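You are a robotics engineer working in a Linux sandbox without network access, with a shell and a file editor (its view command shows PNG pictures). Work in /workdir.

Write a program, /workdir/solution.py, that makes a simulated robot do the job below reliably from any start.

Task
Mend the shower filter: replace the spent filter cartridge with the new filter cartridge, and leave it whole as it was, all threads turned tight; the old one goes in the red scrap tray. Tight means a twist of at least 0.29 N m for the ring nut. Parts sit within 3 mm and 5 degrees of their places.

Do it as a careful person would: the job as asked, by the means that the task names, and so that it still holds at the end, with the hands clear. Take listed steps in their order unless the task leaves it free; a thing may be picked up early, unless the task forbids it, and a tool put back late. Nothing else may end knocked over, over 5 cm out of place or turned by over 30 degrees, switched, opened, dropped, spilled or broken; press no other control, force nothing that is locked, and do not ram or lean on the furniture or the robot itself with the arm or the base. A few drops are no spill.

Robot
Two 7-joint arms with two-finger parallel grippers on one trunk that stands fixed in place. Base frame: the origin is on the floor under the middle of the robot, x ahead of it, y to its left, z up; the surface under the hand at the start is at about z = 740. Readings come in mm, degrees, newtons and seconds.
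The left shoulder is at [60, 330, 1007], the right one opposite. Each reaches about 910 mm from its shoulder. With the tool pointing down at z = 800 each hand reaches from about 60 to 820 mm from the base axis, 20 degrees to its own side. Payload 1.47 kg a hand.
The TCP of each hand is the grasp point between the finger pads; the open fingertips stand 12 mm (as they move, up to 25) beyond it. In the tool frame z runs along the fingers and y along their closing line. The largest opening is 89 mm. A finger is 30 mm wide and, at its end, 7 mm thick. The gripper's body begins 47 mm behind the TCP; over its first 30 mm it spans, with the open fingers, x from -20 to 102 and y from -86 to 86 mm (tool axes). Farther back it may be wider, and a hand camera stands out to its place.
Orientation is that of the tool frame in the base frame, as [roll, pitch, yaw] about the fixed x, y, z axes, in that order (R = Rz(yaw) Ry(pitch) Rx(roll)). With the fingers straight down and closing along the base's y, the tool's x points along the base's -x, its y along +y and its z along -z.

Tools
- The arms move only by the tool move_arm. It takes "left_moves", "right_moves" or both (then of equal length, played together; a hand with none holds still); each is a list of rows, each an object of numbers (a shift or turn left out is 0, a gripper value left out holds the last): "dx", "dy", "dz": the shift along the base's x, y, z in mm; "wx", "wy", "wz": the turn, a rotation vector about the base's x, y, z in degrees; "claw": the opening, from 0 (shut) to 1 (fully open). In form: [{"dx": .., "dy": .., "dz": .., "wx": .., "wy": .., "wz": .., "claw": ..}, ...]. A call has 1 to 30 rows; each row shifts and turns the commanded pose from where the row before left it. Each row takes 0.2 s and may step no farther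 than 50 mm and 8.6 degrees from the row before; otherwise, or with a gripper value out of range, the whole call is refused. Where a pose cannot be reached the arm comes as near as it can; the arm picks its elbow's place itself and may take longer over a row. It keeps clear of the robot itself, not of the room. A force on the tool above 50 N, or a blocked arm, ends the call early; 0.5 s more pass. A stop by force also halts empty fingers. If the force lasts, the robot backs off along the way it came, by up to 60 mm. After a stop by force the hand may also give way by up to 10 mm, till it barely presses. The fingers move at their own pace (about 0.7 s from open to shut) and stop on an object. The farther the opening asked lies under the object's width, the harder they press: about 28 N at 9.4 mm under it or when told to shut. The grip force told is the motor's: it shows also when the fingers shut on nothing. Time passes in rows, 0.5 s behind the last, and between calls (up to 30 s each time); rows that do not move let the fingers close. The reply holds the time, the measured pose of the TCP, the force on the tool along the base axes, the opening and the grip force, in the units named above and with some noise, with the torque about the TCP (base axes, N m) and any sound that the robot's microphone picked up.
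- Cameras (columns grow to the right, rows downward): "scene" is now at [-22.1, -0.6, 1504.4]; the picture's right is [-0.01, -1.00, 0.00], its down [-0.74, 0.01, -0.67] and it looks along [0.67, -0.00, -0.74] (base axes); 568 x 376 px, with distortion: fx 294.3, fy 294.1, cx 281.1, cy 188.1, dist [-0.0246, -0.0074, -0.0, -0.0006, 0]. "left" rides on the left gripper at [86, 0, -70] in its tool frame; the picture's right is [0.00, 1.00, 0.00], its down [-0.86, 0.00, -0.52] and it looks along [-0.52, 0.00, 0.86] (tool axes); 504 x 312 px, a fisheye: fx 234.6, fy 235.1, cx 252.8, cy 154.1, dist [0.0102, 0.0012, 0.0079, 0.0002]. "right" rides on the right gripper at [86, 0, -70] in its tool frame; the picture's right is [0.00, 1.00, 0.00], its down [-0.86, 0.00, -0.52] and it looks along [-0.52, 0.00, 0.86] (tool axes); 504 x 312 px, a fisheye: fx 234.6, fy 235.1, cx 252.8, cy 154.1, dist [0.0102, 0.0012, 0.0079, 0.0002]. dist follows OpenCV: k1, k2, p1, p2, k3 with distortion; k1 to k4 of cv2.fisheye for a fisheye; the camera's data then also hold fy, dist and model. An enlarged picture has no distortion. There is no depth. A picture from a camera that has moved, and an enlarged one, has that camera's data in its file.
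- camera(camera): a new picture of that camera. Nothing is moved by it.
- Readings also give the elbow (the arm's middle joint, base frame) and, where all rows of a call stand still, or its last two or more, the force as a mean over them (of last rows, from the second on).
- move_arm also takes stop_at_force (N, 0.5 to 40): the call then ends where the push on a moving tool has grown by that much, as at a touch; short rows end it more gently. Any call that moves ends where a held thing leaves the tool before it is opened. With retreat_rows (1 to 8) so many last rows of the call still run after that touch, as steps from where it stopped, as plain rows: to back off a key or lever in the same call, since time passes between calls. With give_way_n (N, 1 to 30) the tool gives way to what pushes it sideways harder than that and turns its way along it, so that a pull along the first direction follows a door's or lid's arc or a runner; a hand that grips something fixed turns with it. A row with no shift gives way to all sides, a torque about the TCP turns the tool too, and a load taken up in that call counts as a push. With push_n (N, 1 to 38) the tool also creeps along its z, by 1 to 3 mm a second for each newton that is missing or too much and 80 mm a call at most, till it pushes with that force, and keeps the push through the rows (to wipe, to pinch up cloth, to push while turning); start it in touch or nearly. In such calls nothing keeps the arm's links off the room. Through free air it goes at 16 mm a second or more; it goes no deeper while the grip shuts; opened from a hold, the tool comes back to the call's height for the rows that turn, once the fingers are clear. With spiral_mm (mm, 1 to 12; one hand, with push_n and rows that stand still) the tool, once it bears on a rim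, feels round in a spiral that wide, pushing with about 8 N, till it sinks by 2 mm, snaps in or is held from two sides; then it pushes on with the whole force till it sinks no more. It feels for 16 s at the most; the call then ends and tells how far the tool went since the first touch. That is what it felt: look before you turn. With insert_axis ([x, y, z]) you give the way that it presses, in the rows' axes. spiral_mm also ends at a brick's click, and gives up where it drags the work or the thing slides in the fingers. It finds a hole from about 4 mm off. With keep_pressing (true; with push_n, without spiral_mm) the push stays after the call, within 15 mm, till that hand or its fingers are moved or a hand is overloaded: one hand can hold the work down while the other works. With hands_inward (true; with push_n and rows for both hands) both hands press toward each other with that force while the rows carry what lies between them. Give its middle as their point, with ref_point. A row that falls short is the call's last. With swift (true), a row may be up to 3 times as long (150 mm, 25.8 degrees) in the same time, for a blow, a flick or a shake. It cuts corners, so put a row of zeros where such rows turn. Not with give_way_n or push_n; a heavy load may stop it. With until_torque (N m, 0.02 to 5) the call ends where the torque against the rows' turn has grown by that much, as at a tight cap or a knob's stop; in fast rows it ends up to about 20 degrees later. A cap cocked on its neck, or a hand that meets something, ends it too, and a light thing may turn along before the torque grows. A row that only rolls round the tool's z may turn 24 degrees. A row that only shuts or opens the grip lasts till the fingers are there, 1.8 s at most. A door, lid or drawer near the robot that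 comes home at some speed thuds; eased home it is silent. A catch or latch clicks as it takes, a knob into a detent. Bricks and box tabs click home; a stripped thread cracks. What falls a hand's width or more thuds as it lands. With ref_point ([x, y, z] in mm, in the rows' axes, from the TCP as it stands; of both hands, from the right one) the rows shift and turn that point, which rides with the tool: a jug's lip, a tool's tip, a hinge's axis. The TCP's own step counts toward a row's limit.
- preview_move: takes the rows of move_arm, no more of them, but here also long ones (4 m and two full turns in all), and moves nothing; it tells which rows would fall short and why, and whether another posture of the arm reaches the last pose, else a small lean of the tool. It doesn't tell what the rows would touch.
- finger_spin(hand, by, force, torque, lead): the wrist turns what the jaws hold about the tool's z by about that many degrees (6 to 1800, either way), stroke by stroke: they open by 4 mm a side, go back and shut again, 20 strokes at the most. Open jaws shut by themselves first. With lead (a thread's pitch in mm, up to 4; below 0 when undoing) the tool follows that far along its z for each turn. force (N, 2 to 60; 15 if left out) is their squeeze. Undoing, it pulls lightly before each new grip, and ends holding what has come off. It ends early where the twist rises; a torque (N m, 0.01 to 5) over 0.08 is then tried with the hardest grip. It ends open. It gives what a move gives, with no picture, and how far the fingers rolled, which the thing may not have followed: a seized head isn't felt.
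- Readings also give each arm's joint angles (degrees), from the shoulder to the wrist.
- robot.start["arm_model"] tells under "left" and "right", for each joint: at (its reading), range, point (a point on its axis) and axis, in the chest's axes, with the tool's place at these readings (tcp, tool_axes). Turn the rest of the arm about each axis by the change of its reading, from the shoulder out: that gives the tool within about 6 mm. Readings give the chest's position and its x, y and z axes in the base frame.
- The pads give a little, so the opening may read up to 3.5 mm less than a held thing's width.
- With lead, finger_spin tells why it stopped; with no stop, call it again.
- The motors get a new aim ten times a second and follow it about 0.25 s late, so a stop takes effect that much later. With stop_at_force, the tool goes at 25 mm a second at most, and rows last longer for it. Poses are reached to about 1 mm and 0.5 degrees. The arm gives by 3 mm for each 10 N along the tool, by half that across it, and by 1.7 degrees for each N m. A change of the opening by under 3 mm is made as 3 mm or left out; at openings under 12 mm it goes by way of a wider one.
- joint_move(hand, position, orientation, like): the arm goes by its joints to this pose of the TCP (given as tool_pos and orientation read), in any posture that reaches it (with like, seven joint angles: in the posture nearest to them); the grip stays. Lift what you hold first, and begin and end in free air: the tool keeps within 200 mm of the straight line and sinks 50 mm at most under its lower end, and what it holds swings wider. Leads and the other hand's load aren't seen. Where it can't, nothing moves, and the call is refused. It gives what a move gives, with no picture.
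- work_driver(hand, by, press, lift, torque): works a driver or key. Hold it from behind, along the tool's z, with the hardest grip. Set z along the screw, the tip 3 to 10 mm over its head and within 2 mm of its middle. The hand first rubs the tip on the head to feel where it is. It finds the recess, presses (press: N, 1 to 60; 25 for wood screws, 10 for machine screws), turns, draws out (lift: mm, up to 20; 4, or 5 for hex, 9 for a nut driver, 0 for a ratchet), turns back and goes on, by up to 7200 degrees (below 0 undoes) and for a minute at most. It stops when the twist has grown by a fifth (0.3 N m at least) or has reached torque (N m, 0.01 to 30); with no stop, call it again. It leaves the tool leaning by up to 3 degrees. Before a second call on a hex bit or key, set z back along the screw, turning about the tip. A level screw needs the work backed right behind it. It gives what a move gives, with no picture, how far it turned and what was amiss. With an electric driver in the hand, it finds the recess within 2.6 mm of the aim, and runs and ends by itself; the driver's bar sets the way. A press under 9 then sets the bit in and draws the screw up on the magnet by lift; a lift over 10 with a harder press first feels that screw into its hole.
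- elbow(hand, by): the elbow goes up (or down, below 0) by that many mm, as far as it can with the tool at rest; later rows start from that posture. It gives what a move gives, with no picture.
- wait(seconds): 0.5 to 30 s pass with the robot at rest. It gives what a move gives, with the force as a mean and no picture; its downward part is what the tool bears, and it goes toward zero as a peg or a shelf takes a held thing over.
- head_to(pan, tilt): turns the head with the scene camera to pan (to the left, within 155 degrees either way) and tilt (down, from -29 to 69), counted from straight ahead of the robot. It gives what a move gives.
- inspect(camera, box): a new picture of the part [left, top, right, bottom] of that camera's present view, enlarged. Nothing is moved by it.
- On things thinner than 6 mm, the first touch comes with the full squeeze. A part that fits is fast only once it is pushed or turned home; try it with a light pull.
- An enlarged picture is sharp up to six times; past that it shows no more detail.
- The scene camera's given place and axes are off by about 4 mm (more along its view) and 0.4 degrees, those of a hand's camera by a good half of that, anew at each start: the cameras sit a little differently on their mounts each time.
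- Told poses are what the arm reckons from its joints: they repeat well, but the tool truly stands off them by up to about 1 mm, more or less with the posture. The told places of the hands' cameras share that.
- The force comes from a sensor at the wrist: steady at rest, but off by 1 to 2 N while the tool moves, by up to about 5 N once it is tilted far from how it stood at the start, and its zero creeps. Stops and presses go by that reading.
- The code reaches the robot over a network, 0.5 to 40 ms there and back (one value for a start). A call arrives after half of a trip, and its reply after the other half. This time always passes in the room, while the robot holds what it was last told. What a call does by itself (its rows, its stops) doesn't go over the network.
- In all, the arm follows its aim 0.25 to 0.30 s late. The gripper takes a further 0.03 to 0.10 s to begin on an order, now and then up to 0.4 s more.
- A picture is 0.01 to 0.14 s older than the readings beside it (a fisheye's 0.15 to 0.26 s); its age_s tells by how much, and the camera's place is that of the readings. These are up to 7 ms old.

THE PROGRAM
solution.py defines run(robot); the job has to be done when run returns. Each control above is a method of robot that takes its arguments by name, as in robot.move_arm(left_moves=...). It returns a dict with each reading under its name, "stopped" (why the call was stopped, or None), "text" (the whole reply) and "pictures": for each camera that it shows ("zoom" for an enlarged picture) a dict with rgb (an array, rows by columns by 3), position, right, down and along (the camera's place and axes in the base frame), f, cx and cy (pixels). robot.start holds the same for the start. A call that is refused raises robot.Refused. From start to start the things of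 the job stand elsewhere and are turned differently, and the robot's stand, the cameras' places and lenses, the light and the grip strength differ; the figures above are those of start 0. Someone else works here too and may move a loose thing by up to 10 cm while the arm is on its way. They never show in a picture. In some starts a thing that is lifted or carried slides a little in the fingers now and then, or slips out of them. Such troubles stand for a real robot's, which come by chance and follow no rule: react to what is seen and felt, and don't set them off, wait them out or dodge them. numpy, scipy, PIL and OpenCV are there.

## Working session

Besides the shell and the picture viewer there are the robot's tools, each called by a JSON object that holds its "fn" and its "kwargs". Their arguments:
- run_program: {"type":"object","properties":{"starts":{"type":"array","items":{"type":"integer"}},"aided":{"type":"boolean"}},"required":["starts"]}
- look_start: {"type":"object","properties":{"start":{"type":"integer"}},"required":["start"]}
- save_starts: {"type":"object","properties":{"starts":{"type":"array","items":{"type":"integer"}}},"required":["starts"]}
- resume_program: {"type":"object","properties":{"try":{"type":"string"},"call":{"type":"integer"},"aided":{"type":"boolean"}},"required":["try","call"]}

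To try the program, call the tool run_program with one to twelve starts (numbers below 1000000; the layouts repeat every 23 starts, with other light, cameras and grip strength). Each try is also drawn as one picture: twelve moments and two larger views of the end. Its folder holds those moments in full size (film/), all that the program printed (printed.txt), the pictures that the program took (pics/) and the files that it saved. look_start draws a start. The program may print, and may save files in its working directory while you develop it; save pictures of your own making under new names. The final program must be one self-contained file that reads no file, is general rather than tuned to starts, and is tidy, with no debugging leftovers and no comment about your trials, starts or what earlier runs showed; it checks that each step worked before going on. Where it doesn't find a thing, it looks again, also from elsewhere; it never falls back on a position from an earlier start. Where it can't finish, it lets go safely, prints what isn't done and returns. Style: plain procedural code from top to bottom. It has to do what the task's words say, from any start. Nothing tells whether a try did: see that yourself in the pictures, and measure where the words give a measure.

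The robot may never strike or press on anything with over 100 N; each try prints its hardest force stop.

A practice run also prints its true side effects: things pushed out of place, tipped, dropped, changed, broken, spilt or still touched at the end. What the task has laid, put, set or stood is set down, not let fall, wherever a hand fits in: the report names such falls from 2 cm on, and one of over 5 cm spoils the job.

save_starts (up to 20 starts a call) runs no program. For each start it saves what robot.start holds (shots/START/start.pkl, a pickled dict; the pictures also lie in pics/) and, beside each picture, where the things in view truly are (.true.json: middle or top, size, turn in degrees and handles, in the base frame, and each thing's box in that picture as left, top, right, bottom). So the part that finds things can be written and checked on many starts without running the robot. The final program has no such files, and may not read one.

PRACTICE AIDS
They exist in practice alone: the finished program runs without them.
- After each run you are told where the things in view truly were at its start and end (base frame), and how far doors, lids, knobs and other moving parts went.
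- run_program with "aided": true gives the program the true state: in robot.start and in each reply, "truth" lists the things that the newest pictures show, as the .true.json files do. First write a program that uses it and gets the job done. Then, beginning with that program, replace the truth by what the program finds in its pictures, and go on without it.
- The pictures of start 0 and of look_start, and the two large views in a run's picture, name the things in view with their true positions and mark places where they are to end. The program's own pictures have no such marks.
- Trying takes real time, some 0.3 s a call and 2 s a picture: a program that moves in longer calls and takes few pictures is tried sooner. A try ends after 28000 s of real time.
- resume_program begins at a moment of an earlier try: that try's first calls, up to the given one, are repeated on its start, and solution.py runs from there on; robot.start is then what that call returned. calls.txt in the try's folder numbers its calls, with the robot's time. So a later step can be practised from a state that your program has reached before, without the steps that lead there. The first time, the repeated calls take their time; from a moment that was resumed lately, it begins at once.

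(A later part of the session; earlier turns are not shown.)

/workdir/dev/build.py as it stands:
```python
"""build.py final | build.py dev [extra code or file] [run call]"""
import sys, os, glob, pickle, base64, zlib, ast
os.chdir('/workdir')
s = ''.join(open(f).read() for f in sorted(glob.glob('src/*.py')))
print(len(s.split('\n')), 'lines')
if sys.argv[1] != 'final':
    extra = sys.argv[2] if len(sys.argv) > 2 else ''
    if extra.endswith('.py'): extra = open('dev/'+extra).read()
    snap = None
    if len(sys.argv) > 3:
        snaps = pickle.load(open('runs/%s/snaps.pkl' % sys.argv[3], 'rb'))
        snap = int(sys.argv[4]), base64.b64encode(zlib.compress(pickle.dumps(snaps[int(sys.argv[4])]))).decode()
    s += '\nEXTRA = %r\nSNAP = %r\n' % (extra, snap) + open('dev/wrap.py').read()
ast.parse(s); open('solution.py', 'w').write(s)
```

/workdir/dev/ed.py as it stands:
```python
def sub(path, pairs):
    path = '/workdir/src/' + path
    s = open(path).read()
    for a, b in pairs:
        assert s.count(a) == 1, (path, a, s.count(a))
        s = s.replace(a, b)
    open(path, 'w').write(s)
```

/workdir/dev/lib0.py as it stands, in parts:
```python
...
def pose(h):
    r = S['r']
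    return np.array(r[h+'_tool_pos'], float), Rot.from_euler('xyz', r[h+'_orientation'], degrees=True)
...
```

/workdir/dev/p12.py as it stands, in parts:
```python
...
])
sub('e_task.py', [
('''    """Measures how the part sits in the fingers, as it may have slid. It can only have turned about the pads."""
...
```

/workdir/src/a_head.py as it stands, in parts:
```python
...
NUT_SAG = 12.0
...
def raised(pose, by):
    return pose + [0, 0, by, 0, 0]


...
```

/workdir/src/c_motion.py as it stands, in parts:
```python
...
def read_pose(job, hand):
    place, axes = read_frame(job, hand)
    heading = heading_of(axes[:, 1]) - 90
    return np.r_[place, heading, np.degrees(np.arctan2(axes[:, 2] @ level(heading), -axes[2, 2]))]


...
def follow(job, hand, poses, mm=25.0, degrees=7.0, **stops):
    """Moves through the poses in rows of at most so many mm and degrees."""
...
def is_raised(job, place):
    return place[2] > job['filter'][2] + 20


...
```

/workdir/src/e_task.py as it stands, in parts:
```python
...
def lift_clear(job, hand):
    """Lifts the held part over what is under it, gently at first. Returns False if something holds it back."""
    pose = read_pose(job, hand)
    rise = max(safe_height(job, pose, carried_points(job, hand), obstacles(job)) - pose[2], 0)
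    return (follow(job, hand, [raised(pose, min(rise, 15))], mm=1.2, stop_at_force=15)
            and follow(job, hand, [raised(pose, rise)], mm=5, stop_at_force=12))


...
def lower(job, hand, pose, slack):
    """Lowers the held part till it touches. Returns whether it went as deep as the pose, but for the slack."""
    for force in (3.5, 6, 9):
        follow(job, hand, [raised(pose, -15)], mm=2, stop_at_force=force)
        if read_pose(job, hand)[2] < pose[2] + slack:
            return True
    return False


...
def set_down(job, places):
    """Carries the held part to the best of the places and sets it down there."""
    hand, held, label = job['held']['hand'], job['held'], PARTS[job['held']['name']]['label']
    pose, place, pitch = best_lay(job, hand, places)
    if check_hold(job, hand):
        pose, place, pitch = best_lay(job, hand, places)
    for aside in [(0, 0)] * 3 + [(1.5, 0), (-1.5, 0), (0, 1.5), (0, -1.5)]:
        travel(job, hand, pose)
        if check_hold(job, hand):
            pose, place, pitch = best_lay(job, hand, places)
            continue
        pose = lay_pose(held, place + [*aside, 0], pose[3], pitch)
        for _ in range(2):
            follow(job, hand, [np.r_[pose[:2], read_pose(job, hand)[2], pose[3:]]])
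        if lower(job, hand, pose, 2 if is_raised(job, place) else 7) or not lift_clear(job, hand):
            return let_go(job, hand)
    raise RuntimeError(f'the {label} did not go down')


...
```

{"fn": "run_program", "kwargs": {"starts": [81,82,83,84,85,86,87,88,89,90,91,92], "aided": true}}

```text
start 81: the program ran to its end; ended at 1300 s after 740 calls; force stops 0; side effects: none; picture: runs/067_start81/film.png
truly, at the start (base frame, mm): new filter cartridge middle [749.0, -31.0, 776.0], turned -149.0 degrees; strainer ring middle [658.0, -100.0, 862.0], turned -90.0 degrees; clear filter dome middle [658.0, -100.0, 832.0], turned -90.0 degrees; ring nut middle [658.0, -100.0, 785.0], turned -90.0 degrees; spent filter cartridge middle [658.0, -100.0, 829.0], turned -90.0 degrees; scrap top [698.0, 160.0, 744.0], turned -90.0 degrees
truly, at the end (base frame, mm): new filter cartridge middle [658.0, -99.0, 829.0], turned 179.0 degrees; strainer ring middle [657.0, -99.0, 862.0], turned -100.0 degrees; clear filter dome middle [658.0, -99.0, 832.0], turned -81.0 degrees; ring nut middle [658.0, -100.0, 785.0], turned -30.0 degrees; spent filter cartridge middle [697.0, 165.0, 780.0], turned -113.0 degrees; scrap top [698.0, 163.0, 744.0], turned -91.0 degrees
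MADE SLIP
Setback: the spent cartridge slipped out of the fingers.
MADE SLIP
Setback: the spent cartridge slipped out of the fingers.
Done: the cartridge is replaced and the ring nut is tight.
END t=1300 cpu=37 made slips=2

start 82: the program ran to its end; ended at 1219 s after 693 calls; force stops 0; side effects: none; picture: runs/067_start82/film.png
truly, at the start (base frame, mm): new filter cartridge middle [623.0, -231.0, 776.0], turned 154.0 degrees; strainer ring middle [658.0, 0.0, 862.0], turned -90.0 degrees; clear filter dome middle [658.0, 0.0, 832.0], turned -90.0 degrees; ring nut middle [658.0, 0.0, 785.0], turned -90.0 degrees; spent filter cartridge middle [658.0, 0.0, 829.0], turned -90.0 degrees; scrap top [698.0, 260.0, 744.0], turned -90.0 degrees; red scrap tray middle [698.0, 260.0, 752.0], turned -90.0 degrees
truly, at the end (base frame, mm): new filter cartridge middle [658.0, 0.0, 829.0], turned -117.0 degrees; strainer ring middle [658.0, 0.0, 862.0], turned -90.0 degrees; clear filter dome middle [658.0, 0.0, 832.0], turned -98.0 degrees; ring nut middle [658.0, 0.0, 785.0], turned -111.0 degrees; spent filter cartridge middle [701.0, 259.0, 780.0], turned -127.0 degrees; scrap top [698.0, 261.0, 744.0], turned -90.0 degrees
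MADE SLIP
Setback: the strainer ring slipped out of the fingers.
MADE SLIP
Setback: the spent cartridge slipped out of the fingers.
Done: the cartridge is replaced and the ring nut is tight.
END t=1219 cpu=35 made slips=2

start 83: the program ran to its end; ended at 1353 s after 795 calls; force stops 0; side effects: none; picture: runs/067_start83/film.png
truly, at the start (base frame, mm): new filter cartridge middle [571.0, -159.0, 776.0], turned 0.0 degrees; strainer ring middle [708.0, -150.0, 862.0], turned -90.0 degrees; clear filter dome middle [708.0, -150.0, 832.0], turned -90.0 degrees; ring nut middle [708.0, -150.0, 785.0], turned -90.0 degrees; spent filter cartridge middle [708.0, -150.0, 829.0], turned -90.0 degrees; scrap top [748.0, 110.0, 744.0], turned -90.0 degrees
truly, at the end (base frame, mm): new filter cartridge middle [708.0, -149.0, 829.0], turned -31.0 degrees; strainer ring middle [708.0, -149.0, 862.0], turned -90.0 degrees; clear filter dome middle [709.0, -149.0, 832.0], turned -91.0 degrees; ring nut middle [708.0, -150.0, 785.0], turned -59.0 degrees; spent filter cartridge middle [748.0, 114.0, 780.0], turned -53.0 degrees; scrap top [748.0, 110.0, 744.0], turned -90.0 degrees
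MADE SLIP
Setback: the new cartridge slipped out of the fingers.
Done: the cartridge is replaced and the ring nut is tight.
END t=1352 cpu=37 made slips=1

start 84: the program ran to its end; ended at 1326 s after 779 calls; force stops 0; side effects: none; picture: runs/067_start84/film.png
truly, at the start (base frame, mm): new filter cartridge middle [537.0, 53.0, 776.0], turned -108.0 degrees; strainer ring middle [658.0, 0.0, 862.0], turned -90.0 degrees; clear filter dome middle [658.0, 0.0, 832.0], turned -90.0 degrees; ring nut middle [658.0, 0.0, 785.0], turned -90.0 degrees; spent filter cartridge middle [658.0, 0.0, 829.0], turned -90.0 degrees; scrap top [698.0, 260.0, 744.0], turned -90.0 degrees
truly, at the end (base frame, mm): new filter cartridge middle [658.0, 0.0, 829.0], turned -146.0 degrees; strainer ring middle [658.0, 1.0, 862.0], turned 131.0 degrees; clear filter dome middle [658.0, 0.0, 832.0], turned -80.0 degrees; ring nut middle [658.0, 0.0, 785.0], turned -59.0 degrees; spent filter cartridge middle [700.0, 260.0, 780.0], turned -68.0 degrees; scrap top [698.0, 260.0, 744.0], turned -90.0 degrees
MADE SLIP
Setback: the strainer ring slipped out of the fingers.
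MADE SLIP
Setback: the strainer ring slipped out of the fingers.
Done: the cartridge is replaced and the ring nut is tight.
END t=1326 cpu=39 made slips=2

start 85: the program ran to its end; ended at 1386 s after 774 calls; force stops 1, the hardest at 50 N; side effects: none; picture: runs/067_start85/film.png
truly, at the start (base frame, mm): new filter cartridge middle [625.0, -159.0, 776.0], turned 124.0 degrees; strainer ring middle [658.0, 0.0, 862.0], turned -90.0 degrees; clear filter dome middle [658.0, 0.0, 832.0], turned -90.0 degrees; ring nut middle [658.0, 0.0, 785.0], turned -90.0 degrees; spent filter cartridge middle [658.0, 0.0, 829.0], turned -90.0 degrees; scrap top [698.0, 260.0, 744.0], turned -90.0 degrees
truly, at the end (base frame, mm): new filter cartridge middle [658.0, 0.0, 829.0], turned 153.0 degrees; strainer ring middle [657.0, 0.0, 862.0], turned -120.0 degrees; clear filter dome middle [658.0, 0.0, 832.0], turned 139.0 degrees; ring nut middle [658.0, 0.0, 785.0], turned 177.0 degrees; spent filter cartridge middle [699.0, 258.0, 780.0], turned -87.0 degrees; scrap top [698.0, 260.0, 744.0], turned -90.0 degrees
MADE SLIP
Setback: the clear dome slipped out of the fingers.
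MADE SLIP
Setback: the strainer ring slipped out of the fingers.
Done: the cartridge is replaced and the ring nut is tight.
END t=1385 cpu=42 made slips=2

start 86: the program ran to its end; ended at 1333 s after 754 calls; force stops 0; side effects: none; picture: runs/067_start86/film.png
truly, at the start (base frame, mm): new filter cartridge middle [731.0, -230.0, 776.0], turned -162.0 degrees; strainer ring middle [658.0, 0.0, 862.0], turned -90.0 degrees; clear filter dome middle [658.0, 0.0, 832.0], turned -90.0 degrees; ring nut middle [658.0, 0.0, 785.0], turned -90.0 degrees; spent filter cartridge middle [658.0, 0.0, 829.0], turned -90.0 degrees; scrap top [698.0, 260.0, 744.0], turned -90.0 degrees
truly, at the end (base frame, mm): new filter cartridge middle [658.0, 1.0, 829.0], turned 160.0 degrees; strainer ring middle [658.0, 0.0, 862.0], turned -89.0 degrees; clear filter dome middle [659.0, 1.0, 832.0], turned -91.0 degrees; ring nut middle [658.0, 0.0, 785.0], turned -98.0 degrees; spent filter cartridge middle [700.0, 264.0, 780.0], turned -66.0 degrees; scrap top [698.0, 260.0, 744.0], turned -90.0 degrees
MADE SLIP
Setback: the new cartridge slipped out of the fingers.
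MADE SLIP
Setback: the new cartridge slipped out of the fingers.
Done: the cartridge is replaced and the ring nut is tight.
END t=1333 cpu=47 made slips=2

start 87: the program ran to its end; ended at 1167 s after 646 calls; force stops 1, the hardest at 50 N; side effects: none; picture: runs/067_start87/film.png
truly, at the start (base frame, mm): new filter cartridge middle [718.0, -64.0, 776.0], turned -156.0 degrees; strainer ring middle [658.0, 100.0, 862.0], turned -90.0 degrees; clear filter dome middle [658.0, 100.0, 832.0], turned -90.0 degrees; ring nut middle [658.0, 100.0, 785.0], turned -90.0 degrees; spent filter cartridge middle [658.0, 100.0, 829.0], turned -90.0 degrees; scrap top [698.0, 360.0, 744.0], turned -90.0 degrees
truly, at the end (base frame, mm): new filter cartridge middle [658.0, 100.0, 829.0], turned -116.0 degrees; strainer ring middle [659.0, 100.0, 862.0], turned -102.0 degrees; clear filter dome middle [658.0, 100.0, 832.0], turned -76.0 degrees; ring nut middle [658.0, 100.0, 785.0], turned -35.0 degrees; spent filter cartridge middle [699.0, 360.0, 780.0], turned -92.0 degrees; scrap top [698.0, 360.0, 744.0], turned -90.0 degrees
MADE SLIP
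Setback: the clear dome slipped out of the fingers.
MADE SLIP
Setback: the strainer ring slipped out of the fingers.
Done: the cartridge is replaced and the ring nut is tight.
END t=1167 cpu=32 made slips=2

start 88: the program ran to its end; ended at 1452 s after 856 calls; force stops 0; side effects: none; picture: runs/067_start88/film.png
truly, at the start (base frame, mm): new filter cartridge middle [736.0, -369.0, 776.0], turned 14.0 degrees; strainer ring middle [658.0, -100.0, 862.0], turned -90.0 degrees; clear filter dome middle [658.0, -100.0, 832.0], turned -90.0 degrees; ring nut middle [658.0, -100.0, 785.0], turned -90.0 degrees; spent filter cartridge middle [658.0, -100.0, 829.0], turned -90.0 degrees; scrap top [698.0, 160.0, 744.0], turned -90.0 degrees
truly, at the end (base frame, mm): new filter cartridge middle [658.0, -100.0, 829.0], turned 39.0 degrees; strainer ring middle [659.0, -99.0, 862.0], turned -51.0 degrees; clear filter dome middle [659.0, -100.0, 832.0], turned -87.0 degrees; ring nut middle [658.0, -100.0, 785.0], turned -69.0 degrees; spent filter cartridge middle [702.0, 140.0, 760.0], turned -1.0 degrees; scrap top [698.0, 159.0, 744.0], turned -90.0 degrees
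MADE SLIP
Setback: the clear dome slipped out of the fingers.
MADE SLIP
Setback: the spent cartridge slipped out of the fingers.
Setback: the clear dome did not go down.
Setback: the clear dome did not go down.
Setback: the clear dome does not rest as it seemed to.
Done: the cartridge is replaced and the ring nut is tight.
END t=1452 cpu=50 made slips=2

start 89: the program ran to its end; ended at 1294 s after 756 calls; force stops 0; side effects: none; picture: runs/067_start89/film.png
truly, at the start (base frame, mm): new filter cartridge middle [602.0, -205.0, 776.0], turned -46.0 degrees; strainer ring middle [658.0, -100.0, 862.0], turned -90.0 degrees; clear filter dome middle [658.0, -100.0, 832.0], turned -90.0 degrees; ring nut middle [658.0, -100.0, 785.0], turned -90.0 degrees; spent filter cartridge middle [658.0, -100.0, 829.0], turned -90.0 degrees; scrap top [698.0, 160.0, 744.0], turned -90.0 degrees
truly, at the end (base frame, mm): new filter cartridge middle [659.0, -100.0, 829.0], turned -36.0 degrees; strainer ring middle [659.0, -100.0, 862.0], turned -92.0 degrees; clear filter dome middle [658.0, -100.0, 832.0], turned -121.0 degrees; ring nut middle [658.0, -100.0, 785.0], turned -37.0 degrees; spent filter cartridge middle [697.0, 162.0, 780.0], turned -69.0 degrees; scrap top [698.0, 160.0, 744.0], turned -90.0 degrees
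Setback: the strainer ring is not between the fingers.
Done: the cartridge is replaced and the ring nut is tight.
END t=1294 cpu=34 made slips=0

start 90: the program ran to its end; ended at 1473 s after 854 calls; force stops 0; side effects: none; picture: runs/067_start90/film.png
truly, at the start (base frame, mm): new filter cartridge middle [622.0, -81.0, 776.0], turned 140.0 degrees; strainer ring middle [658.0, 50.0, 862.0], turned -90.0 degrees; clear filter dome middle [658.0, 50.0, 832.0], turned -90.0 degrees; ring nut middle [658.0, 50.0, 785.0], turned -90.0 degrees; spent filter cartridge middle [658.0, 50.0, 829.0], turned -90.0 degrees; scrap top [698.0, 310.0, 744.0], turned -90.0 degrees
truly, at the end (base frame, mm): new filter cartridge middle [658.0, 50.0, 829.0], turned 152.0 degrees; strainer ring middle [658.0, 50.0, 862.0], turned -87.0 degrees; clear filter dome middle [659.0, 50.0, 832.0], turned -54.0 degrees; ring nut middle [658.0, 50.0, 785.0], turned -73.0 degrees; spent filter cartridge middle [697.0, 310.0, 780.0], turned -67.0 degrees; scrap top [698.0, 310.0, 744.0], turned -90.0 degrees
MADE SLIP
Setback: the clear dome slipped out of the fingers.
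Setback: the clear dome slipped out of the fingers.
Setback: the clear dome did not go down.
Done: the cartridge is replaced and the ring nut is tight.
END t=1473 cpu=47 made slips=1

start 91: the program ran to its end; ended at 1304 s after 754 calls; force stops 0; side effects: none; picture: runs/067_start91/film.png
truly, at the start (base frame, mm): new filter cartridge middle [662.0, -220.0, 776.0], turned 126.0 degrees; strainer ring middle [658.0, -100.0, 862.0], turned -90.0 degrees; clear filter dome middle [658.0, -100.0, 832.0], turned -90.0 degrees; ring nut middle [658.0, -100.0, 785.0], turned -90.0 degrees; spent filter cartridge middle [658.0, -100.0, 829.0], turned -90.0 degrees; scrap top [698.0, 160.0, 744.0], turned -90.0 degrees
truly, at the end (base frame, mm): new filter cartridge middle [659.0, -100.0, 829.0], turned 126.0 degrees; strainer ring middle [659.0, -100.0, 862.0], turned 46.0 degrees; clear filter dome middle [658.0, -99.0, 832.0], turned -90.0 degrees; ring nut middle [658.0, -100.0, 785.0], turned -11.0 degrees; spent filter cartridge middle [692.0, 150.0, 760.0], turned 0.0 degrees; scrap top [698.0, 160.0, 744.0], turned -90.0 degrees
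MADE SLIP
Setback: the strainer ring slipped out of the fingers.
MADE SLIP
Setback: the spent cartridge slipped out of the fingers.
Done: the cartridge is replaced and the ring nut is tight.
END t=1304 cpu=38 made slips=2

start 92: the program ran to its end; ended at 1365 s after 794 calls; force stops 0; side effects: none; picture: runs/067_start92/film.png
truly, at the start (base frame, mm): new filter cartridge middle [541.0, -120.0, 776.0], turned -98.0 degrees; strainer ring middle [658.0, -100.0, 862.0], turned -90.0 degrees; clear filter dome middle [658.0, -100.0, 832.0], turned -90.0 degrees; ring nut middle [658.0, -100.0, 785.0], turned -90.0 degrees; spent filter cartridge middle [658.0, -100.0, 829.0], turned -90.0 degrees; scrap top [698.0, 160.0, 744.0], turned -90.0 degrees
truly, at the end (base frame, mm): new filter cartridge middle [658.0, -99.0, 829.0], turned -111.0 degrees; strainer ring middle [657.0, -98.0, 862.0], turned 130.0 degrees; clear filter dome middle [658.0, -100.0, 832.0], turned -101.0 degrees; ring nut middle [658.0, -100.0, 785.0], turned -105.0 degrees; spent filter cartridge middle [696.0, 159.0, 780.0], turned -69.0 degrees; scrap top [698.0, 160.0, 744.0], turned -90.0 degrees
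MADE SLIP
Setback: the strainer ring slipped out of the fingers.
Setback: the strainer ring slipped out of the fingers.
MADE SLIP
Setback: the strainer ring slipped out of the fingers.
Done: the cartridge is replaced and the ring nut is tight.
END t=1365 cpu=54 made slips=2
```

```bash
cd /workdir; for s in 85 87; do echo == $s; grep -n -B7 -A5 "passed its limit" runs/067_start$s/log.txt | cut -c1-210; done; for s in 88 90; do echo == $s; grep -v "ident\|twist 0\|twist -" runs/067_start$s/log.txt | grep -B32 -A12 "did not go down" | cut -c1-210; done
```

```text
== 85
136-   tray [699.  261.  744.1] [698.0, 260.0, 744.0] {'old': 'tray', 'new': 'filter', 'strainer': 'filter', 'dome': 'table', 'nut': 'table'}
137-pick_up t=816 dome left [506.7 136.3 806.5  30.1  25. ] twist 54 hold 54
138-   #109 l dome seen 0.92 [511.3 138.7 740.3] tilt 0.1 moved [-0.3 -0.3  0.1] | true [511.0, 139.0, 786.0] tilt 0 err [ 0.4 -0.2  0.8]
139-   #110 l dome seen 0.63 [510.9 138.7 740.9] tilt 0.1 moved [-0.4 -0.   0.7] | true [511.0, 139.0, 786.0] tilt 0 err [-0.  -0.2  1.4]
140-   #111 l dome seen 0.53 [509.7 137.8 771.6] tilt 0.1 moved [-1.2 -0.9  1. ] | true [511.0, 139.0, 816.0] tilt 0 err [-1.1 -1.2  2.1]
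141-   #112 l dome seen 0.41 [658.6  -0.4 910.9] tilt 0.3 moved [ 1.1  0.7 -1.2] | true [659.0, -1.0, 957.0] tilt 0 err [-0.2  0.8  0.4]
142-lower t=842 [652.8  -1.  852.1  14.2  25. ] twist 43 now [652.8  -0.9 976.8  13.8  25.3] held [22.9  0.2 62.1] True
143:      t=854 left [655.8, -2.5, 864.0] F [0.6, 1.9, -1.2] ['stopped in row 30 (left hand): the force on the tool passed its limit at 50 N (the readings are from after the']
144-let_go t=859 [653.7  -1.6 850.1  14.3  25. ]
145-   #113 l dome seen 0.77 [658.   -0.5 786.6] tilt 0.2 moved [-1.  -0.3  2.5] | true [658.0, 0.0, 832.0] tilt 0 err [-0.  -0.4  1.1]
146-== stock call 510 t=862 free
147-   #116 s ident old at [699. 259. 780.] seen 0.84 [703.5 259.  740.2] tilt 0 head 109 | true [699.0, 258.0, 780.0] tilt 0 err [ 4.5  1.  -3.8]
148-   #117 s ident strainer at [658.  -0. 762.] seen 0.01 [639.8 -45.7 740.1] tilt 0 head 53 | true [657.0, 0.0, 862.0] tilt 0 err [ -17.2  -45.7 -114.9]
== 87
93-   tray [700.5 360.  742.8] [698.0, 360.0, 744.0] {'old': 'tray', 'new': 'filter', 'strainer': 'filter', 'dome': 'table', 'nut': 'table'}
94-pick_up t=594 dome left [543.8  55.5 803.9  14.   35. ] twist 44 hold 54
95-   #78 l dome seen 0.94 [550.3  57.5 738.7] tilt 0.0 moved [-1.1  0.1 -0.2] | true [551.0, 58.0, 786.0] tilt 0 err [-0.7 -0.5 -0.8]
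96-   #79 l dome seen 0.77 [549.8  57.4 739.1] tilt 0.0 moved [-0.5 -0.1  0.3] | true [551.0, 58.0, 786.0] tilt 0 err [-1.2 -0.6 -0.4]
97-   #80 l dome seen 0.80 [550.3  57.1 768. ] tilt 0.2 moved [ 0.7 -0.4 -0.2] | true [551.0, 58.0, 816.0] tilt 0 err [-0.6 -1.1 -1.5]
98-   #81 l dome seen 0.74 [657.9  99.  909.6] tilt 0.1 moved [-0.1  0.4 -0.2] | true [658.0, 100.0, 958.0] tilt 0 err [-0.  -0.9 -1.9]
99-lower t=622 [650.1  94.6 850.2  31.9  34.7] twist 54 now [650.   95.  974.5  31.5  35. ] held [29.8 -0.1 58.8] True
100:      t=636 left [650.7, 94.7, 858.6] F [-1.9, 0.7, -2.1] ['stopped in row 30 (left hand): the force on the tool passed its limit at 50 N (the readings are from after the']
101-   #82 l dome seen 0.70 [657.5  98.5 909.3] tilt 0.2 moved [-1.3 -1.  -0.5] | true [658.0, 100.0, 957.0] tilt 1 err [-0.7 -1.6 -1.2]
102-lower t=650 [651.4  95.6 850.7  31.9  34.7] twist 54 now [651.8  96.1 974.9  31.8  34.9] held [31.4 -0.3 58.4] True
103-let_go t=664 [651.8  95.4 851.3  31.8  34.9]
104-   #83 l dome seen 0.86 [657.7  98.8 785.1] tilt 0.2 moved [-0.8 -0.3 -0.3] | true [658.0, 100.0, 832.0] tilt 0 err [-0.4 -1.3 -0.4]
105-== stock call 398 t=667 free
== 88
let_go t=556 [653.1 -96.8 847.4 -32.   25.6]
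   #79 r new seen 0.88 [658.7 -99.9 792.6] tilt 0.1 moved [0.1 0.3 0.3] | true [658.0, -100.0, 829.0] tilt 0 err [ 0.6  0.1 -0.4]
== stock call 344 t=559 free
   tray [699.  160.5 743.2] [698.0, 159.0, 744.0] {'old': 'tray', 'new': 'filter', 'strainer': 'table', 'dome': 'table', 'nut': 'table'}
pick_up t=565 strainer right [ 485.  -175.3  773.   -43.7   25. ] twist 64 hold 20.5
   #93 r strainer seen 0.95 [ 489.6 -180.   738.9] tilt 0.3 moved [ 0.1 -0.3 -0.5] | true [489.0, -180.0, 747.0] tilt 0 err [ 0.6  0.1 -1.1]
   #94 r strainer seen 1.00 [ 488.6 -180.4  738.9] tilt 0.3 moved [-1.  -0.4 -0.4] | true [489.0, -180.0, 747.0] tilt 0 err [-0.4 -0.4 -1.1]
   #95 r strainer seen 0.77 [ 489.7 -181.7  756.6] tilt 0.4 moved [ 1.2 -1.2 -0.2] | true [489.0, -181.0, 765.0] tilt 0 err [ 0.6 -0.7 -1.4]
   #96 r strainer seen 0.71 [ 659.7 -101.2  894.8] tilt 0.1 moved [-0.5  0.1 -0. ] | true [659.0, -101.0, 903.0] tilt 0 err [ 0.7 -0.2 -1.2]
lower t=595 [651.7 -97.2 888.6 -22.   25. ] twist 43 now [652.1 -97.2 928.7 -21.9  25. ] held [ 8.2 -0.2 34. ] False
let_go t=600 [652.7 -97.3 888.4 -21.9  25. ]
   #97 r strainer seen 1.00 [658.3 -99.6 854.1] tilt 0.1 moved [-0.8  0.5 -0. ] | true [659.0, -99.0, 862.0] tilt 0 err [-0.7 -0.6 -0.9]
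== stock call 379 t=602 free
   tray [699.  160.5 743.2] [698.0, 159.0, 744.0] {'old': 'tray', 'new': 'filter', 'strainer': 'filter', 'dome': 'table', 'nut': 'table'}
pick_up t=608 dome right [519.8   4.7 771.1 329.2  45. ] twist 67 hold 72
   #110 r dome seen 0.45 [587.6 -35.8 766.3] tilt 92.1 moved [-2.2  1.3  2.3] | true [550.0, -16.0, 765.0] tilt 96 err [-2.3  4.  -0.3]
   #111 r dome seen 0.45 [587.6 -35.8 766.3] tilt 92.1 moved [0. 0. 0.] | true [550.0, -16.0, 765.0] tilt 96 err [-2.3  4.  -0.3]
   #112 r dome seen 0.45 [588.4 -36.  787. ] tilt 92.1 moved [0. 0. 0.] | true [554.0, -15.0, 786.0] tilt 96 err [-5.5  2.9 -0.6]
   #113 r dome seen 0.45 [ 429.7 -100.5  769.5] tilt 0.3 moved [0. 0. 0.] | true [431.0, -101.0, 810.0] tilt 4 err [-1.1  0.6  6. ]
lower t=644 [ 440.  -103.9  820.7  -21.1  -46.8] twist 52 now [ 439.8 -103.6  850.9  -21.1  -46.4] held [-52.   -0.   63.6] True
   #114 r dome seen 0.45 [ 430.  -100.4  769.3] tilt 0.4 moved [0. 0. 0.] | true [431.0, -100.0, 810.0] tilt 4 err [-0.9 -0.1  5.8]
lower t=656 [ 440.  -103.9  820.7  -21.1  -46.8] twist 52 now [ 440.1 -103.8  850.6  -21.2  -46.8] held [-52.   -0.   63.6] True
   #115 r dome seen 0.45 [ 431.  -100.1  769. ] tilt 0.2 moved [0. 0. 0.] | true [432.0, -100.0, 810.0] tilt 4 err [-1.1  0.1  5.5]
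lower t=669 [ 440.  -103.9  820.7  -21.1  -46.8] twist 52 now [ 440.1 -103.9  851.3  -21.2  -46.7] held [-52.   -0.   63.6] True
   #116 r dome seen 0.45 [ 429.5 -100.   768.8] tilt 0.1 moved [0. 0. 0.] | true [430.0, -100.0, 810.0] tilt 4 err [-0.4  0.   5.3]
lower t=682 [ 441.5 -103.9  820.7  -21.1  -46.8] twist 52 now [ 441.5 -104.   850.3  -21.   -46.8] held [-52.   -0.   63.6] True
   #117 r dome seen 0.45 [ 431.8 -100.   769.4] tilt 0.3 moved [0. 0. 0.] | true [432.0, -100.0, 810.0] tilt 4 err [-0.3  0.1  5.9]
lower t=696 [ 438.5 -103.9  820.7  -21.1  -46.8] twist 52 now [ 437.8 -104.6  850.3  -20.9  -47. ] held [-52.   -0.   63.6] True
   #118 r dome seen 0.45 [ 428.  -100.4  769.2] tilt 0.4 moved [0. 0. 0.] | true [429.0, -100.0, 810.0] tilt 4 err [-0.8 -0.2  5.7]
lower t=709 [ 440.  -102.4  820.7  -21.1  -46.8] twist 52 now [ 440.6 -102.3  850.3  -21.3  -47. ] held [-52.   -0.   63.6] True
   #119 r dome seen 0.45 [430.8 -99.1 769.2] tilt 0.5 moved [0. 0. 0.] | true [432.0, -99.0, 810.0] tilt 4 err [-1.4  0.3  5.7]
lower t=723 [ 440.  -105.4  820.7  -21.1  -46.8] twist 52 now [ 439.8 -106.   850.6  -21.3  -47. ] held [-52.   -0.   63.6] True
Setback: the clear dome did not go down.
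put_aside t=733 
   #120 r dome seen 0.45 [ 429.9 -102.3  770.2] tilt 0.4 moved [0. 0. 0.] | true [431.0, -102.0, 811.0] tilt 4 err [-0.8 -0.1  5.7]
   #121 r dome seen 0.45 [ 470.3 -100.1  768.5] tilt 0.3 moved [0. 0. 0.] | true [471.0, -100.0, 809.0] tilt 4 err [-0.9 -0.3  6. ]
lower t=739 [ 479.8 -104.3  820.7  -23.7  -46.8] twist 52 now [ 479.7 -104.6  849.7  -23.8  -46.9] held [-52.   -0.   63.6] True
   #122 r dome seen 0.45 [469.5 -99.6 769.4] tilt 0.2 moved [0. 0. 0.] | true [470.0, -100.0, 810.0] tilt 4 err [-0.3  0.3  5.9]
lower t=753 [ 479.8 -104.3  820.7  -23.7  -46.8] twist 52 now [ 480.4 -105.3  850.5  -23.7  -46.8] held [-52.   -0.   63.6] True
   #123 r dome seen 0.45 [ 469.5 -100.4  769.2] tilt 0.2 moved [0. 0. 0.] | true [471.0, -100.0, 810.0] tilt 4 err [-1.3 -0.3  5.7]
lower t=766 [ 479.8 -104.3  820.7  -23.7  -46.8] twist 52 now [ 479.9 -103.4  851.3  -23.7  -46.8] held [-52.   -0.   63.6] True
   #124 r dome seen 0.45 [ 470.  -100.2  769. ] tilt 0.1 moved [0. 0. 0.] | true [471.0, -100.0, 810.0] tilt 4 err [-0.9 -0.2  5.5]
lower t=780 [ 481.3 -104.3  820.7  -23.7  -46.8] twist 52 now [ 481.  -103.7  850.   -23.4  -46.8] held [-52.   -0.   63.6] True
   #125 r dome seen 0.45 [ 471.6 -100.   769.3] tilt 0.1 moved [0. 0. 0.] | true [472.0, -100.0, 810.0] tilt 4 err [-0.5  0.1  5.8]
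lower t=793 [ 478.3 -104.3  820.7  -23.7  -46.8] twist 52 now [ 477.6 -104.3  851.   -24.   -46.7] held [-52.   -0.   63.6] True
   #126 r dome seen 0.45 [ 468.1 -100.   769. ] tilt 0.2 moved [0. 0. 0.] | true [469.0, -100.0, 810.0] tilt 4 err [-1.   0.   5.5]
lower t=807 [ 479.8 -102.8  820.7  -23.7  -46.8] twist 52 now [ 480.1 -103.4  850.5  -23.5  -46.6] held [-52.   -0.   63.6] True
   #127 r dome seen 0.45 [470.4 -98.  769. ] tilt 0.1 moved [0. 0. 0.] | true [471.0, -98.0, 810.0] tilt 4 err [-0.5 -0.1  5.5]
lower t=820 [ 479.8 -105.8  820.7  -23.7  -46.8] twist 52 now [ 479.8 -106.6  850.6  -23.7  -46.8] held [-52.   -0.   63.6] True
Setback: the clear dome did not go down.
put_aside t=831 
let_go t=837 [ 489.6 -160.2  828.5  -30.1  -47.1]
   #128 r dome seen 0.45 [ 480.1 -154.3  747.1] tilt 0.4 moved [0. 0. 0.] | true [484.0, -157.0, 786.0] tilt 0 err [-3.8  2.4  7.6]
== stock call 541 t=840 free
   #134 r strainer seen 0.94 [658.  -99.7 854.4] tilt 0.1 moved [-0.3 -0.1  0.4] | true [659.0, -99.0, 862.0] tilt 0 err [-1.  -0.7 -0.6]
   tray [699.  160.5 743.2] [698.0, 159.0, 744.0] {'old': 'tray', 'new': 'filter', 'strainer': 'filter', 'dome': 'table', 'nut': 'table'}
pick_up t=859 dome right [ 473.  -152.   812.2  -20.3   35. ] twist 44 hold 54
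   #137 r dome seen 0.94 [ 484.2 -156.4  738.8] tilt 0.4 moved [ 4.1 -2.  -8.3] | true [484.0, -157.0, 786.0] tilt 0 err [ 0.3  0.3 -0.7]
Setback: the clear dome does not rest as it seemed to.
== stock call 559 t=867 free
   tray [699.  160.5 743.2] [698.0, 159.0, 744.0] {'old': 'tray', 'new': 'filter', 'strainer': 'filter', 'dome': 'table', 'nut': 'table'}
pick_up t=872 dome right [ 477.7 -152.7  804.5  -30.7   35. ] twist 54 hold 54
== 90
   #77 l dome seen 0.93 [490.2  -0.8 740.9] tilt 0.2 moved [-0.2 -0.2 -0.4] | true [490.0, 0.0, 786.0] tilt 0 err [ 0.2 -0.7  1.4]
   #78 l dome seen 0.72 [490.2  -0.7 740.6] tilt 0.2 moved [ 0.   0.1 -0.8] | true [490.0, 0.0, 786.0] tilt 0 err [ 0.2 -0.6  1.1]
   #79 l dome seen 0.74 [490.    0.  770.7] tilt 0.0 moved [-0.1  0.5 -0.3] | true [490.0, 0.0, 816.0] tilt 0 err [0.  0.  1.2]
   MADE SLIP
Setback: the clear dome slipped out of the fingers.
== stock call 385 t=648 free
   tray [699.  309.  745.3] [698.0, 310.0, 744.0] {'old': 'tray', 'new': 'filter', 'strainer': 'filter', 'dome': 'table', 'nut': 'table'}
pick_up t=654 dome right [649.  -75.  772.7 -72.8 -50. ] twist 96 hold 72
   #87 r dome seen 0.87 [605.5  -4.  768.1] tilt 93.5 moved [-2.2  0.3 -0.3] | true [631.0, -42.0, 764.0] tilt 95 err [-0.8 -1.2  1.2]
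   #88 r dome seen 0.80 [605.6  -3.9 767.8] tilt 93.5 moved [ 0.1  0.  -0.6] | true [631.0, -42.0, 764.0] tilt 95 err [-0.7 -1.2  1. ]
      t=680 right [647.3, -74.5, 824.2] F [0.4, -1.6, 2.3] ['stopped in row 8 (right hand): the held thing left the tool; the commanded pose is now the measured one']
Setback: the clear dome slipped out of the fingers.
== stock call 405 t=681 free
   tray [699.  309.  745.3] [698.0, 310.0, 744.0] {'old': 'tray', 'new': 'filter', 'strainer': 'filter', 'dome': 'table', 'nut': 'table'}
pick_up t=687 dome right [637.6 -52.4 775.9 -69.8 -45. ] twist 96 hold 54
   #94 r dome seen 0.94 [614.7   7.3 768.6] tilt 94.2 moved [-1.   0.1 -1.7] | true [632.0, -35.0, 765.0] tilt 95 err [-1.3 -1.3  0.2]
   #95 r dome seen 0.87 [615.    7.5 768.7] tilt 94.2 moved [ 0.4  0.2 -0.8] | true [632.0, -35.0, 765.0] tilt 95 err [-1.  -1.   0.3]
   #96 r dome seen 0.71 [613.6   7.5 898.6] tilt 94.1 moved [-1.1 -0.6 -1.3] | true [630.0, -35.0, 895.0] tilt 95 err [-0.3 -1.   0.3]
   #97 r dome seen 0.67 [ 550.7 -142.9  771. ] tilt 0.1 moved [-0.3  0.6 -0.2] | true [552.0, -143.0, 816.0] tilt 1 err [-1.4  0.2  1.5]
lower t=723 [ 541.4 -133.7  804.6  -31.8   48.8] twist 54 now [ 540.8 -133.4  834.4  -32.2   48.9] held [40.6 -0.9 49.7] True
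   #98 r dome seen 0.63 [ 550.1 -140.2  771.6] tilt 0.1 moved [-0.1 -0.1  0.1] | true [552.0, -140.0, 817.0] tilt 1 err [-1.9 -0.2  1.1]
lower t=736 [ 541.4 -133.5  804.5  -31.8   48.8] twist 54 now [ 541.5 -133.1  834.9  -31.9   48.8] held [40.6 -1.  49.7] True
   #99 r dome seen 0.64 [ 550.  -140.4  771. ] tilt 0.0 moved [0.1 0.1 0.2] | true [551.0, -141.0, 816.0] tilt 1 err [-1.   0.6  1.5]
lower t=748 [ 541.4 -133.6  804.4  -31.8   48.8] twist 54 now [ 541.3 -133.3  834.9  -31.5   48.8] held [40.4 -0.9 49.6] True
   #100 r dome seen 0.59 [ 550.5 -140.   771.2] tilt 0.1 moved [-0.2  0.1 -0.3] | true [552.0, -140.0, 816.0] tilt 2 err [-1.4 -0.1  1.7]
lower t=761 [ 543.1 -133.7  804.7  -31.8   48.8] twist 54 now [ 543.3 -133.7  834.2  -32.3   49.4] held [40.8 -0.9 49.7] True
   #101 r dome seen 0.54 [ 552.3 -139.9  771.6] tilt 0.4 moved [ 0.3 -0.1  0.2] | true [554.0, -140.0, 816.0] tilt 3 err [-1.4  0.1  2.1]
lower t=774 [ 539.7 -133.6  804.5  -31.8   48.8] twist 54 now [ 539.6 -133.   834.8  -32.    48.9] held [40.5 -0.8 49.8] True
   #102 r dome seen 0.52 [ 549.5 -139.7  772. ] tilt 0.1 moved [ 0.5 -0.3  0.3] | true [550.0, -139.0, 817.0] tilt 3 err [-0.6 -0.7  1.5]
lower t=788 [ 540.8 -131.8  804.3  -31.8   48.8] twist 54 now [ 541.2 -131.8  834.9  -31.5   48.5] held [39.9 -0.8 50. ] True
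   #103 r dome seen 0.46 [ 549.7 -138.6  771.9] tilt 0.3 moved [-0.2 -0.2  0.7] | true [551.0, -138.0, 816.0] tilt 4 err [-1.1 -0.7  2.4]
lower t=801 [ 541.  -134.6  803.6  -31.8   48.8] twist 54 now [ 541.2 -134.6  833.9  -31.8   48.7] held [39.5 -1.1 49.6] True
Setback: the clear dome did not go down.
put_aside t=811 
   #104 r dome seen 0.46 [ 551.3 -142.4  771. ] tilt 0.4 moved [ 0.2 -0.8 -0. ] | true [552.0, -142.0, 815.0] tilt 5 err [-0.6 -0.7  2.5]
   #105 r dome seen 0.50 [ 550.  -141.   771.7] tilt 0.2 moved [-0.3 -0.1 -0.1] | true [551.0, -140.0, 816.0] tilt 5 err [-0.9 -1.   2.2]
lower t=816 [ 541.  -132.2  803.7  -31.8   48.8] twist 54 now [ 540.1 -131.6  834.   -31.4   49.1] held [39.3 -1.9 50. ] True
   #106 r dome seen 0.44 [ 549.4 -139.7  770.9] tilt 0.2 moved [ 0.  -0.1 -0. ] | true [550.0, -138.0, 815.0] tilt 5 err [-0.5 -1.6  2.4]
lower t=829 [ 541.  -132.2  803.8  -31.8   48.8] twist 54 now [ 540.7 -132.   834.   -31.8   48.9] held [39.3 -1.9 50. ] True
   #107 r dome seen 0.42 [ 550.3 -140.1  771.5] tilt 0.2 moved [-0.  -0.2  0.3] | true [551.0, -139.0, 816.0] tilt 5 err [-0.8 -1.2  2. ]
lower t=842 [ 541.  -131.9  803.5  -31.8   48.8] twist 54 now [ 540.1 -131.3  833.5  -31.6   48.8] held [39.1 -2.1 49.9] True
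let_go t=848 [ 540.8 -131.6  810.5  -31.6   48.8]
   #108 r dome seen 0.88 [ 546.  -135.9  741.7] tilt 0.2 moved [-3.7  3.9 -6.5] | true [547.0, -135.0, 786.0] tilt 0 err [-0.9 -0.7  2.2]
== stock call 518 t=851 free
   #114 l strainer seen 0.94 [658.3  49.1 856.6] tilt 0.4 moved [0.2 0.4 0.3] | true [658.0, 50.0, 862.0] tilt 0 err [ 0.2 -0.9  1.6]
```

```bash
cd /workdir && grep -v "ident\|twist 0\|twist -" runs/067_start89/log.txt | grep -B8 -A10 "not between" | cut -c1-210
```

```text
lower t=572 [649.2 -96.5 846.  -21.9  35.3] twist 44 now [649.1 -97.2 887.5 -22.   35.7] held [23.6  0.1 49.1] False
let_go t=578 [649.7 -96.9 846.1 -22.   35.2]
   #59 r new seen 0.84 [ 657.2 -100.2  792. ] tilt 0.2 moved [-0.8  0.1 -0.3] | true [658.0, -100.0, 829.0] tilt 0 err [-0.7 -0.1 -1. ]
== stock call 340 t=581 free
   tray [697.5 162.  743.3] [698.0, 160.0, 744.0] {'old': 'tray', 'new': 'filter', 'strainer': 'table', 'dome': 'table', 'nut': 'table'}
pick_up t=586 strainer right [ 462.2 -136.6  771.9  -18.    35. ] twist 44 hold 20.5
   #66 r strainer seen 0.94 [ 469.6 -139.4  739.5] tilt 0.2 moved [-0.5 -0.2 -0. ] | true [470.0, -139.0, 747.0] tilt 0 err [-0.4 -0.4 -0.5]
   #67 r strainer seen 0.00 None | true [470.0, -226.0, 747.0] tilt 0
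Setback: the strainer ring is not between the fingers.
== stock call 358 t=603 free
   tray [697.5 162.  743.3] [698.0, 160.0, 744.0] {'old': 'tray', 'new': 'filter', 'strainer': 'table', 'dome': 'table', 'nut': 'table'}
pick_up t=610 strainer right [ 461.1 -223.1  771.7  -28.9   35. ] twist 44 hold 20.5
   #75 r strainer seen 0.96 [ 470.2 -225.8  739.2] tilt 0.0 moved [ 1.9  1.3 -0.1] | true [470.0, -226.0, 747.0] tilt 0 err [ 0.2  0.2 -0.8]
   #76 r strainer seen 0.96 [ 470.2 -226.4  739.8] tilt 0.0 moved [-0.1 -0.6  0.5] | true [470.0, -226.0, 747.0] tilt 0 err [ 0.2 -0.4 -0.2]
   #77 r strainer seen 0.75 [ 471.  -226.1  757.2] tilt 0.4 moved [ 0.3  0.3 -0.1] | true [471.0, -226.0, 764.0] tilt 0 err [-0.  -0.2  0.2]
   #78 r strainer seen 0.61 [657.4 -99.3 893.7] tilt 0.6 moved [-0.2 -0.2 -0.1] | true [657.0, -99.0, 901.0] tilt 1 err [ 0.3 -0.3 -0.3]
lower t=637 [650.3 -95.4 887.9 -31.9  34.7] twist 54 now [650.6 -95.9 927.3 -31.9  34.6] held [12.   0.2 32.5] False
let_go t=643 [650.2 -95.7 888.  -31.9  34.9]
   #79 r strainer seen 1.00 [657.3 -99.4 854.6] tilt 0.3 moved [-0.5  0.6  0.1] | true [658.0, -100.0, 862.0] tilt 0 err [-0.8  0.6 -0.4]
```

```bash
cd /workdir/dev && cp -r ../src src_bak4 && cat ed.py && cat > p17.py <<'E'
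from ed import sub
sub('e_task.py', [
('''    """Lowers the held part till it touches. Returns whether it went as deep as the pose, but for the slack."""
    for force in (3.5, 6, 9):
        follow(job, hand, [raised(pose, -15)], mm=2, stop_at_force=force)
        if read_pose(job, hand)[2] < pose[2] + slack:
            return True
    return False
''',
'''    """Lowers the held part till it touches. Returns by how much more than the slack it stays over the pose."""
    for force in (3.5, 6, 9):
        follow(job, hand, [raised(pose, -15)], mm=2, stop_at_force=force)
        short = read_pose(job, hand)[2] - pose[2] - slack
        if short < 0:
            break
    return short
'''),
('''    """Carries the held part to the best of the places and sets it down there."""
''',
'''    """Carries the held part to the best of the places and sets it down there.
    On the table, a dome that binds in the nut is down once the nut is."""
'''),
('''        if lower(job, hand, pose, 2 if is_raised(job, place) else 7) or not lift_clear(job, hand):
''',
'''        slack, sag = (2, 0) if is_raised(job, place) else (7, NUT_SAG * held['rider'])
        if lower(job, hand, pose, slack) < sag or not lift_clear(job, hand):
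'''),
])
E
PYTHONPATH=. python3 p17.py && cd .. && diff dev/src_bak4/e_task.py src/e_task.py; python3 dev/build.py dev "def screw_on(*a): raise SystemExit" 067_start88 379
```

```text
def sub(path, pairs):
    path = '/workdir/src/' + path
    s = open(path).read()
    for a, b in pairs:
        assert s.count(a) == 1, (path, a, s.count(a))
        s = s.replace(a, b)
    open(path, 'w').write(s)
66c66
<     """Lowers the held part till it touches. Returns whether it went as deep as the pose, but for the slack."""
---
>     """Lowers the held part till it touches. Returns by how much more than the slack it stays over the pose."""
69,71c69,72
<         if read_pose(job, hand)[2] < pose[2] + slack:
<             return True
<     return False
---
>         short = read_pose(job, hand)[2] - pose[2] - slack
>         if short < 0:
>             break
>     return short
96c97,98
<     """Carries the held part to the best of the places and sets it down there."""
---
>     """Carries the held part to the best of the places and sets it down there.
>     On the table, a dome that binds in the nut is down once the nut is."""
109c111,112
<         if lower(job, hand, pose, 2 if is_raised(job, place) else 7) or not lift_clear(job, hand):
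---
>         slack, sag = (2, 0) if is_raised(job, place) else (7, NUT_SAG * held['rider'])
>         if lower(job, hand, pose, slack) < sag or not lift_clear(job, hand):
1386 lines
```

{"fn": "resume_program", "kwargs": {"try": "067_start88", "call": 379, "aided": true}}

```text
start 88: the program ran to its end; ended at 758 s after 107 calls; force stops 0; side effects: none; picture: runs/068_start88/film.png
truly, at the start (base frame, mm): new filter cartridge middle [736.0, -369.0, 776.0], turned 14.0 degrees; strainer ring middle [658.0, -100.0, 862.0], turned -90.0 degrees; clear filter dome middle [658.0, -100.0, 832.0], turned -90.0 degrees; ring nut middle [658.0, -100.0, 785.0], turned -90.0 degrees; spent filter cartridge middle [658.0, -100.0, 829.0], turned -90.0 degrees; scrap top [698.0, 160.0, 744.0], turned -90.0 degrees
truly, at the end (base frame, mm): new filter cartridge middle [658.0, -100.0, 829.0], turned 39.0 degrees; strainer ring middle [659.0, -99.0, 862.0], turned -51.0 degrees; clear filter dome middle [658.0, -100.0, 832.0], turned -98.0 degrees; ring nut middle [658.0, -100.0, 793.0], turned -74.0 degrees; spent filter cartridge middle [702.0, 140.0, 760.0], turned -1.0 degrees; scrap top [698.0, 159.0, 744.0], turned -90.0 degrees; shower filter leaflet middle [924.0, -41.0, 873.0], turned -95.0 degrees; red scrap tray middle [698.0, 159.0, 752.0], turned -90.0 degrees
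EXC SystemExit()
Setback: the clear dome does not rest as it seemed to.
END t=758 cpu=19 made slips=0
```

```bash
cd /workdir && grep -v "ident\|twist 0\|twist -" runs/068_start88/log.txt | cut -c1-200; python3 dev/build.py dev "def screw_on(*a): raise SystemExit" 067_start90 405
```

```text
== stock call 379 t=602 free
   tray [699.  160.5 743.2] [698.0, 159.0, 744.0] {'old': 'tray', 'new': 'filter', 'strainer': 'filter', 'dome': 'table', 'nut': 'table'}
pick_up t=607 dome right [519.8   4.7 771.1 329.2  45. ] twist 67 hold 72
   #13 r dome seen 0.45 [588.  -36.3 766. ] tilt 92.1 moved [-1.8  0.8  1.9] | true [550.0, -16.0, 765.0] tilt 96 err [-1.9  3.5 -0.7]
   #14 r dome seen 0.45 [588.  -36.3 766. ] tilt 92.1 moved [0. 0. 0.] | true [550.0, -16.0, 765.0] tilt 96 err [-1.9  3.5 -0.7]
   #15 r dome seen 0.45 [588.1 -36.  786.5] tilt 92.1 moved [0. 0. 0.] | true [552.0, -15.0, 786.0] tilt 96 err [-3.8  2.9 -1.2]
   #16 r dome seen 0.45 [429.7   0.  769. ] tilt 0.1 moved [0. 0. 0.] | true [431.0, 0.0, 811.0] tilt 4 err [-1.2  0.1  4.5]
lower t=642 [439.7  -3.8 820.8 -21.3 -47.1] twist 62 now [439.3  -3.7 851.3 -21.3 -47.1] held [-52.6   0.   63.1] True
let_go t=647 [439.6  -3.  834.2 -21.3 -46.8]
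   #17 r dome seen 0.45 [430.3   0.7 752.6] tilt 0.3 moved [0. 0. 0.] | true [432.0, -1.0, 786.0] tilt 0 err [-1.9  1.7 13.1]
== stock call 415 t=650 free
   #23 r strainer seen 0.94 [658.1 -99.7 854.6] tilt 0.1 moved [-0.1 -0.1  0.5] | true [659.0, -99.0, 862.0] tilt 0 err [-0.9 -0.7 -0.4]
   tray [699.  160.5 743.2] [698.0, 159.0, 744.0] {'old': 'tray', 'new': 'filter', 'strainer': 'filter', 'dome': 'table', 'nut': 'table'}
pick_up t=668 dome right [422.3   0.9 817.7  -1.2  35. ] twist 44 hold 54
   #30 r dome seen 0.92 [431.7  -1.5 739.8] tilt 0.3 moved [  1.4  -2.2 -12.8] | true [432.0, -1.0, 786.0] tilt 0 err [-0.5 -0.5  0.3]
Setback: the clear dome does not rest as it seemed to.
== stock call 437 t=680 free
   tray [699.  160.5 743.2] [698.0, 159.0, 744.0] {'old': 'tray', 'new': 'filter', 'strainer': 'filter', 'dome': 'table', 'nut': 'table'}
pick_up t=684 dome right [423.7  -1.3 804.9  -1.5  35. ] twist 44 hold 54
   #36 r dome seen 0.93 [431.7  -1.5 739.6] tilt 0.3 moved [-0.   0.  -0.2] | true [432.0, -1.0, 786.0] tilt 0 err [-0.5 -0.5  0.1]
   #37 r dome seen 0.78 [432.3  -1.3 739.5] tilt 0.3 moved [ 0.6  0.2 -0. ] | true [432.0, -1.0, 786.0] tilt 0 err [ 0.  -0.3  0. ]
   #38 r dome seen 0.82 [432.3  -0.9 769.5] tilt 0.3 moved [-0.2  0.1 -0.2] | true [432.0, -1.0, 817.0] tilt 0 err [ 0.1  0.2 -1. ]
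   #39 r dome seen 0.79 [ 657.9 -100.6  910.5] tilt 0.4 moved [ 0.2 -0.2 -0.2] | true [658.0, -100.0, 958.0] tilt 0 err [-0.4 -0.7 -1. ]
lower t=711 [650.4 -96.9 849.9 -22.   34.6] twist 44 now [650.8 -97.4 975.2 -22.1  34.5] held [29.9 -0.  57.9] True
let_go t=726 [651.2 -96.8 850.2 -22.1  34.5]
   #40 r dome seen 0.74 [658.  -99.2 785.5] tilt 0.4 moved [-0.5  1.1  0. ] | true [658.0, -100.0, 832.0] tilt 0 err [0.2 1.1 0. ]
== stock call 465 t=729 free
   #46 r strainer seen 0.89 [658.4 -99.9 854.4] tilt 0.1 moved [ 0.2 -0.1 -0.2] | true [659.0, -99.0, 862.0] tilt 0 err [-0.6 -0.9 -0.6]
   #52 r nut seen 0.52 [657.7 -99.7 783.8] tilt 0.0 moved [-7.5  1.   8.5] | true [658.0, -100.0, 793.0] tilt 0 err [-0.3  0.3 -0.2]
   tray [699.  160.5 743.2] [698.0, 159.0, 744.0] {'old': 'tray', 'new': 'filter', 'strainer': 'filter', 'dome': 'filter', 'nut': 'filter'}
Traceback (most recent call last):
  File "solution.py", line 1497, in run
    work(job); report(job)
    ~~~~^^^^^
  File "solution.py", line 1487, in work
    return _work(job)
  File "solution.py", line 1360, in work
    if next_step(job):
       ~~~~~~~~~^^^^^
  File "solution.py", line 1340, in next_step
    work_nut(job, screw_on)
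    ~~~~~~~~^^^^^^^^^^^^^^^
  File "solution.py", line 1299, in work_nut
    action(job, *plan)
    ~~~~~~^^^^^^^^^^^^
  File "<string>", line 1, in screw_on
SystemExit
1386 lines
```

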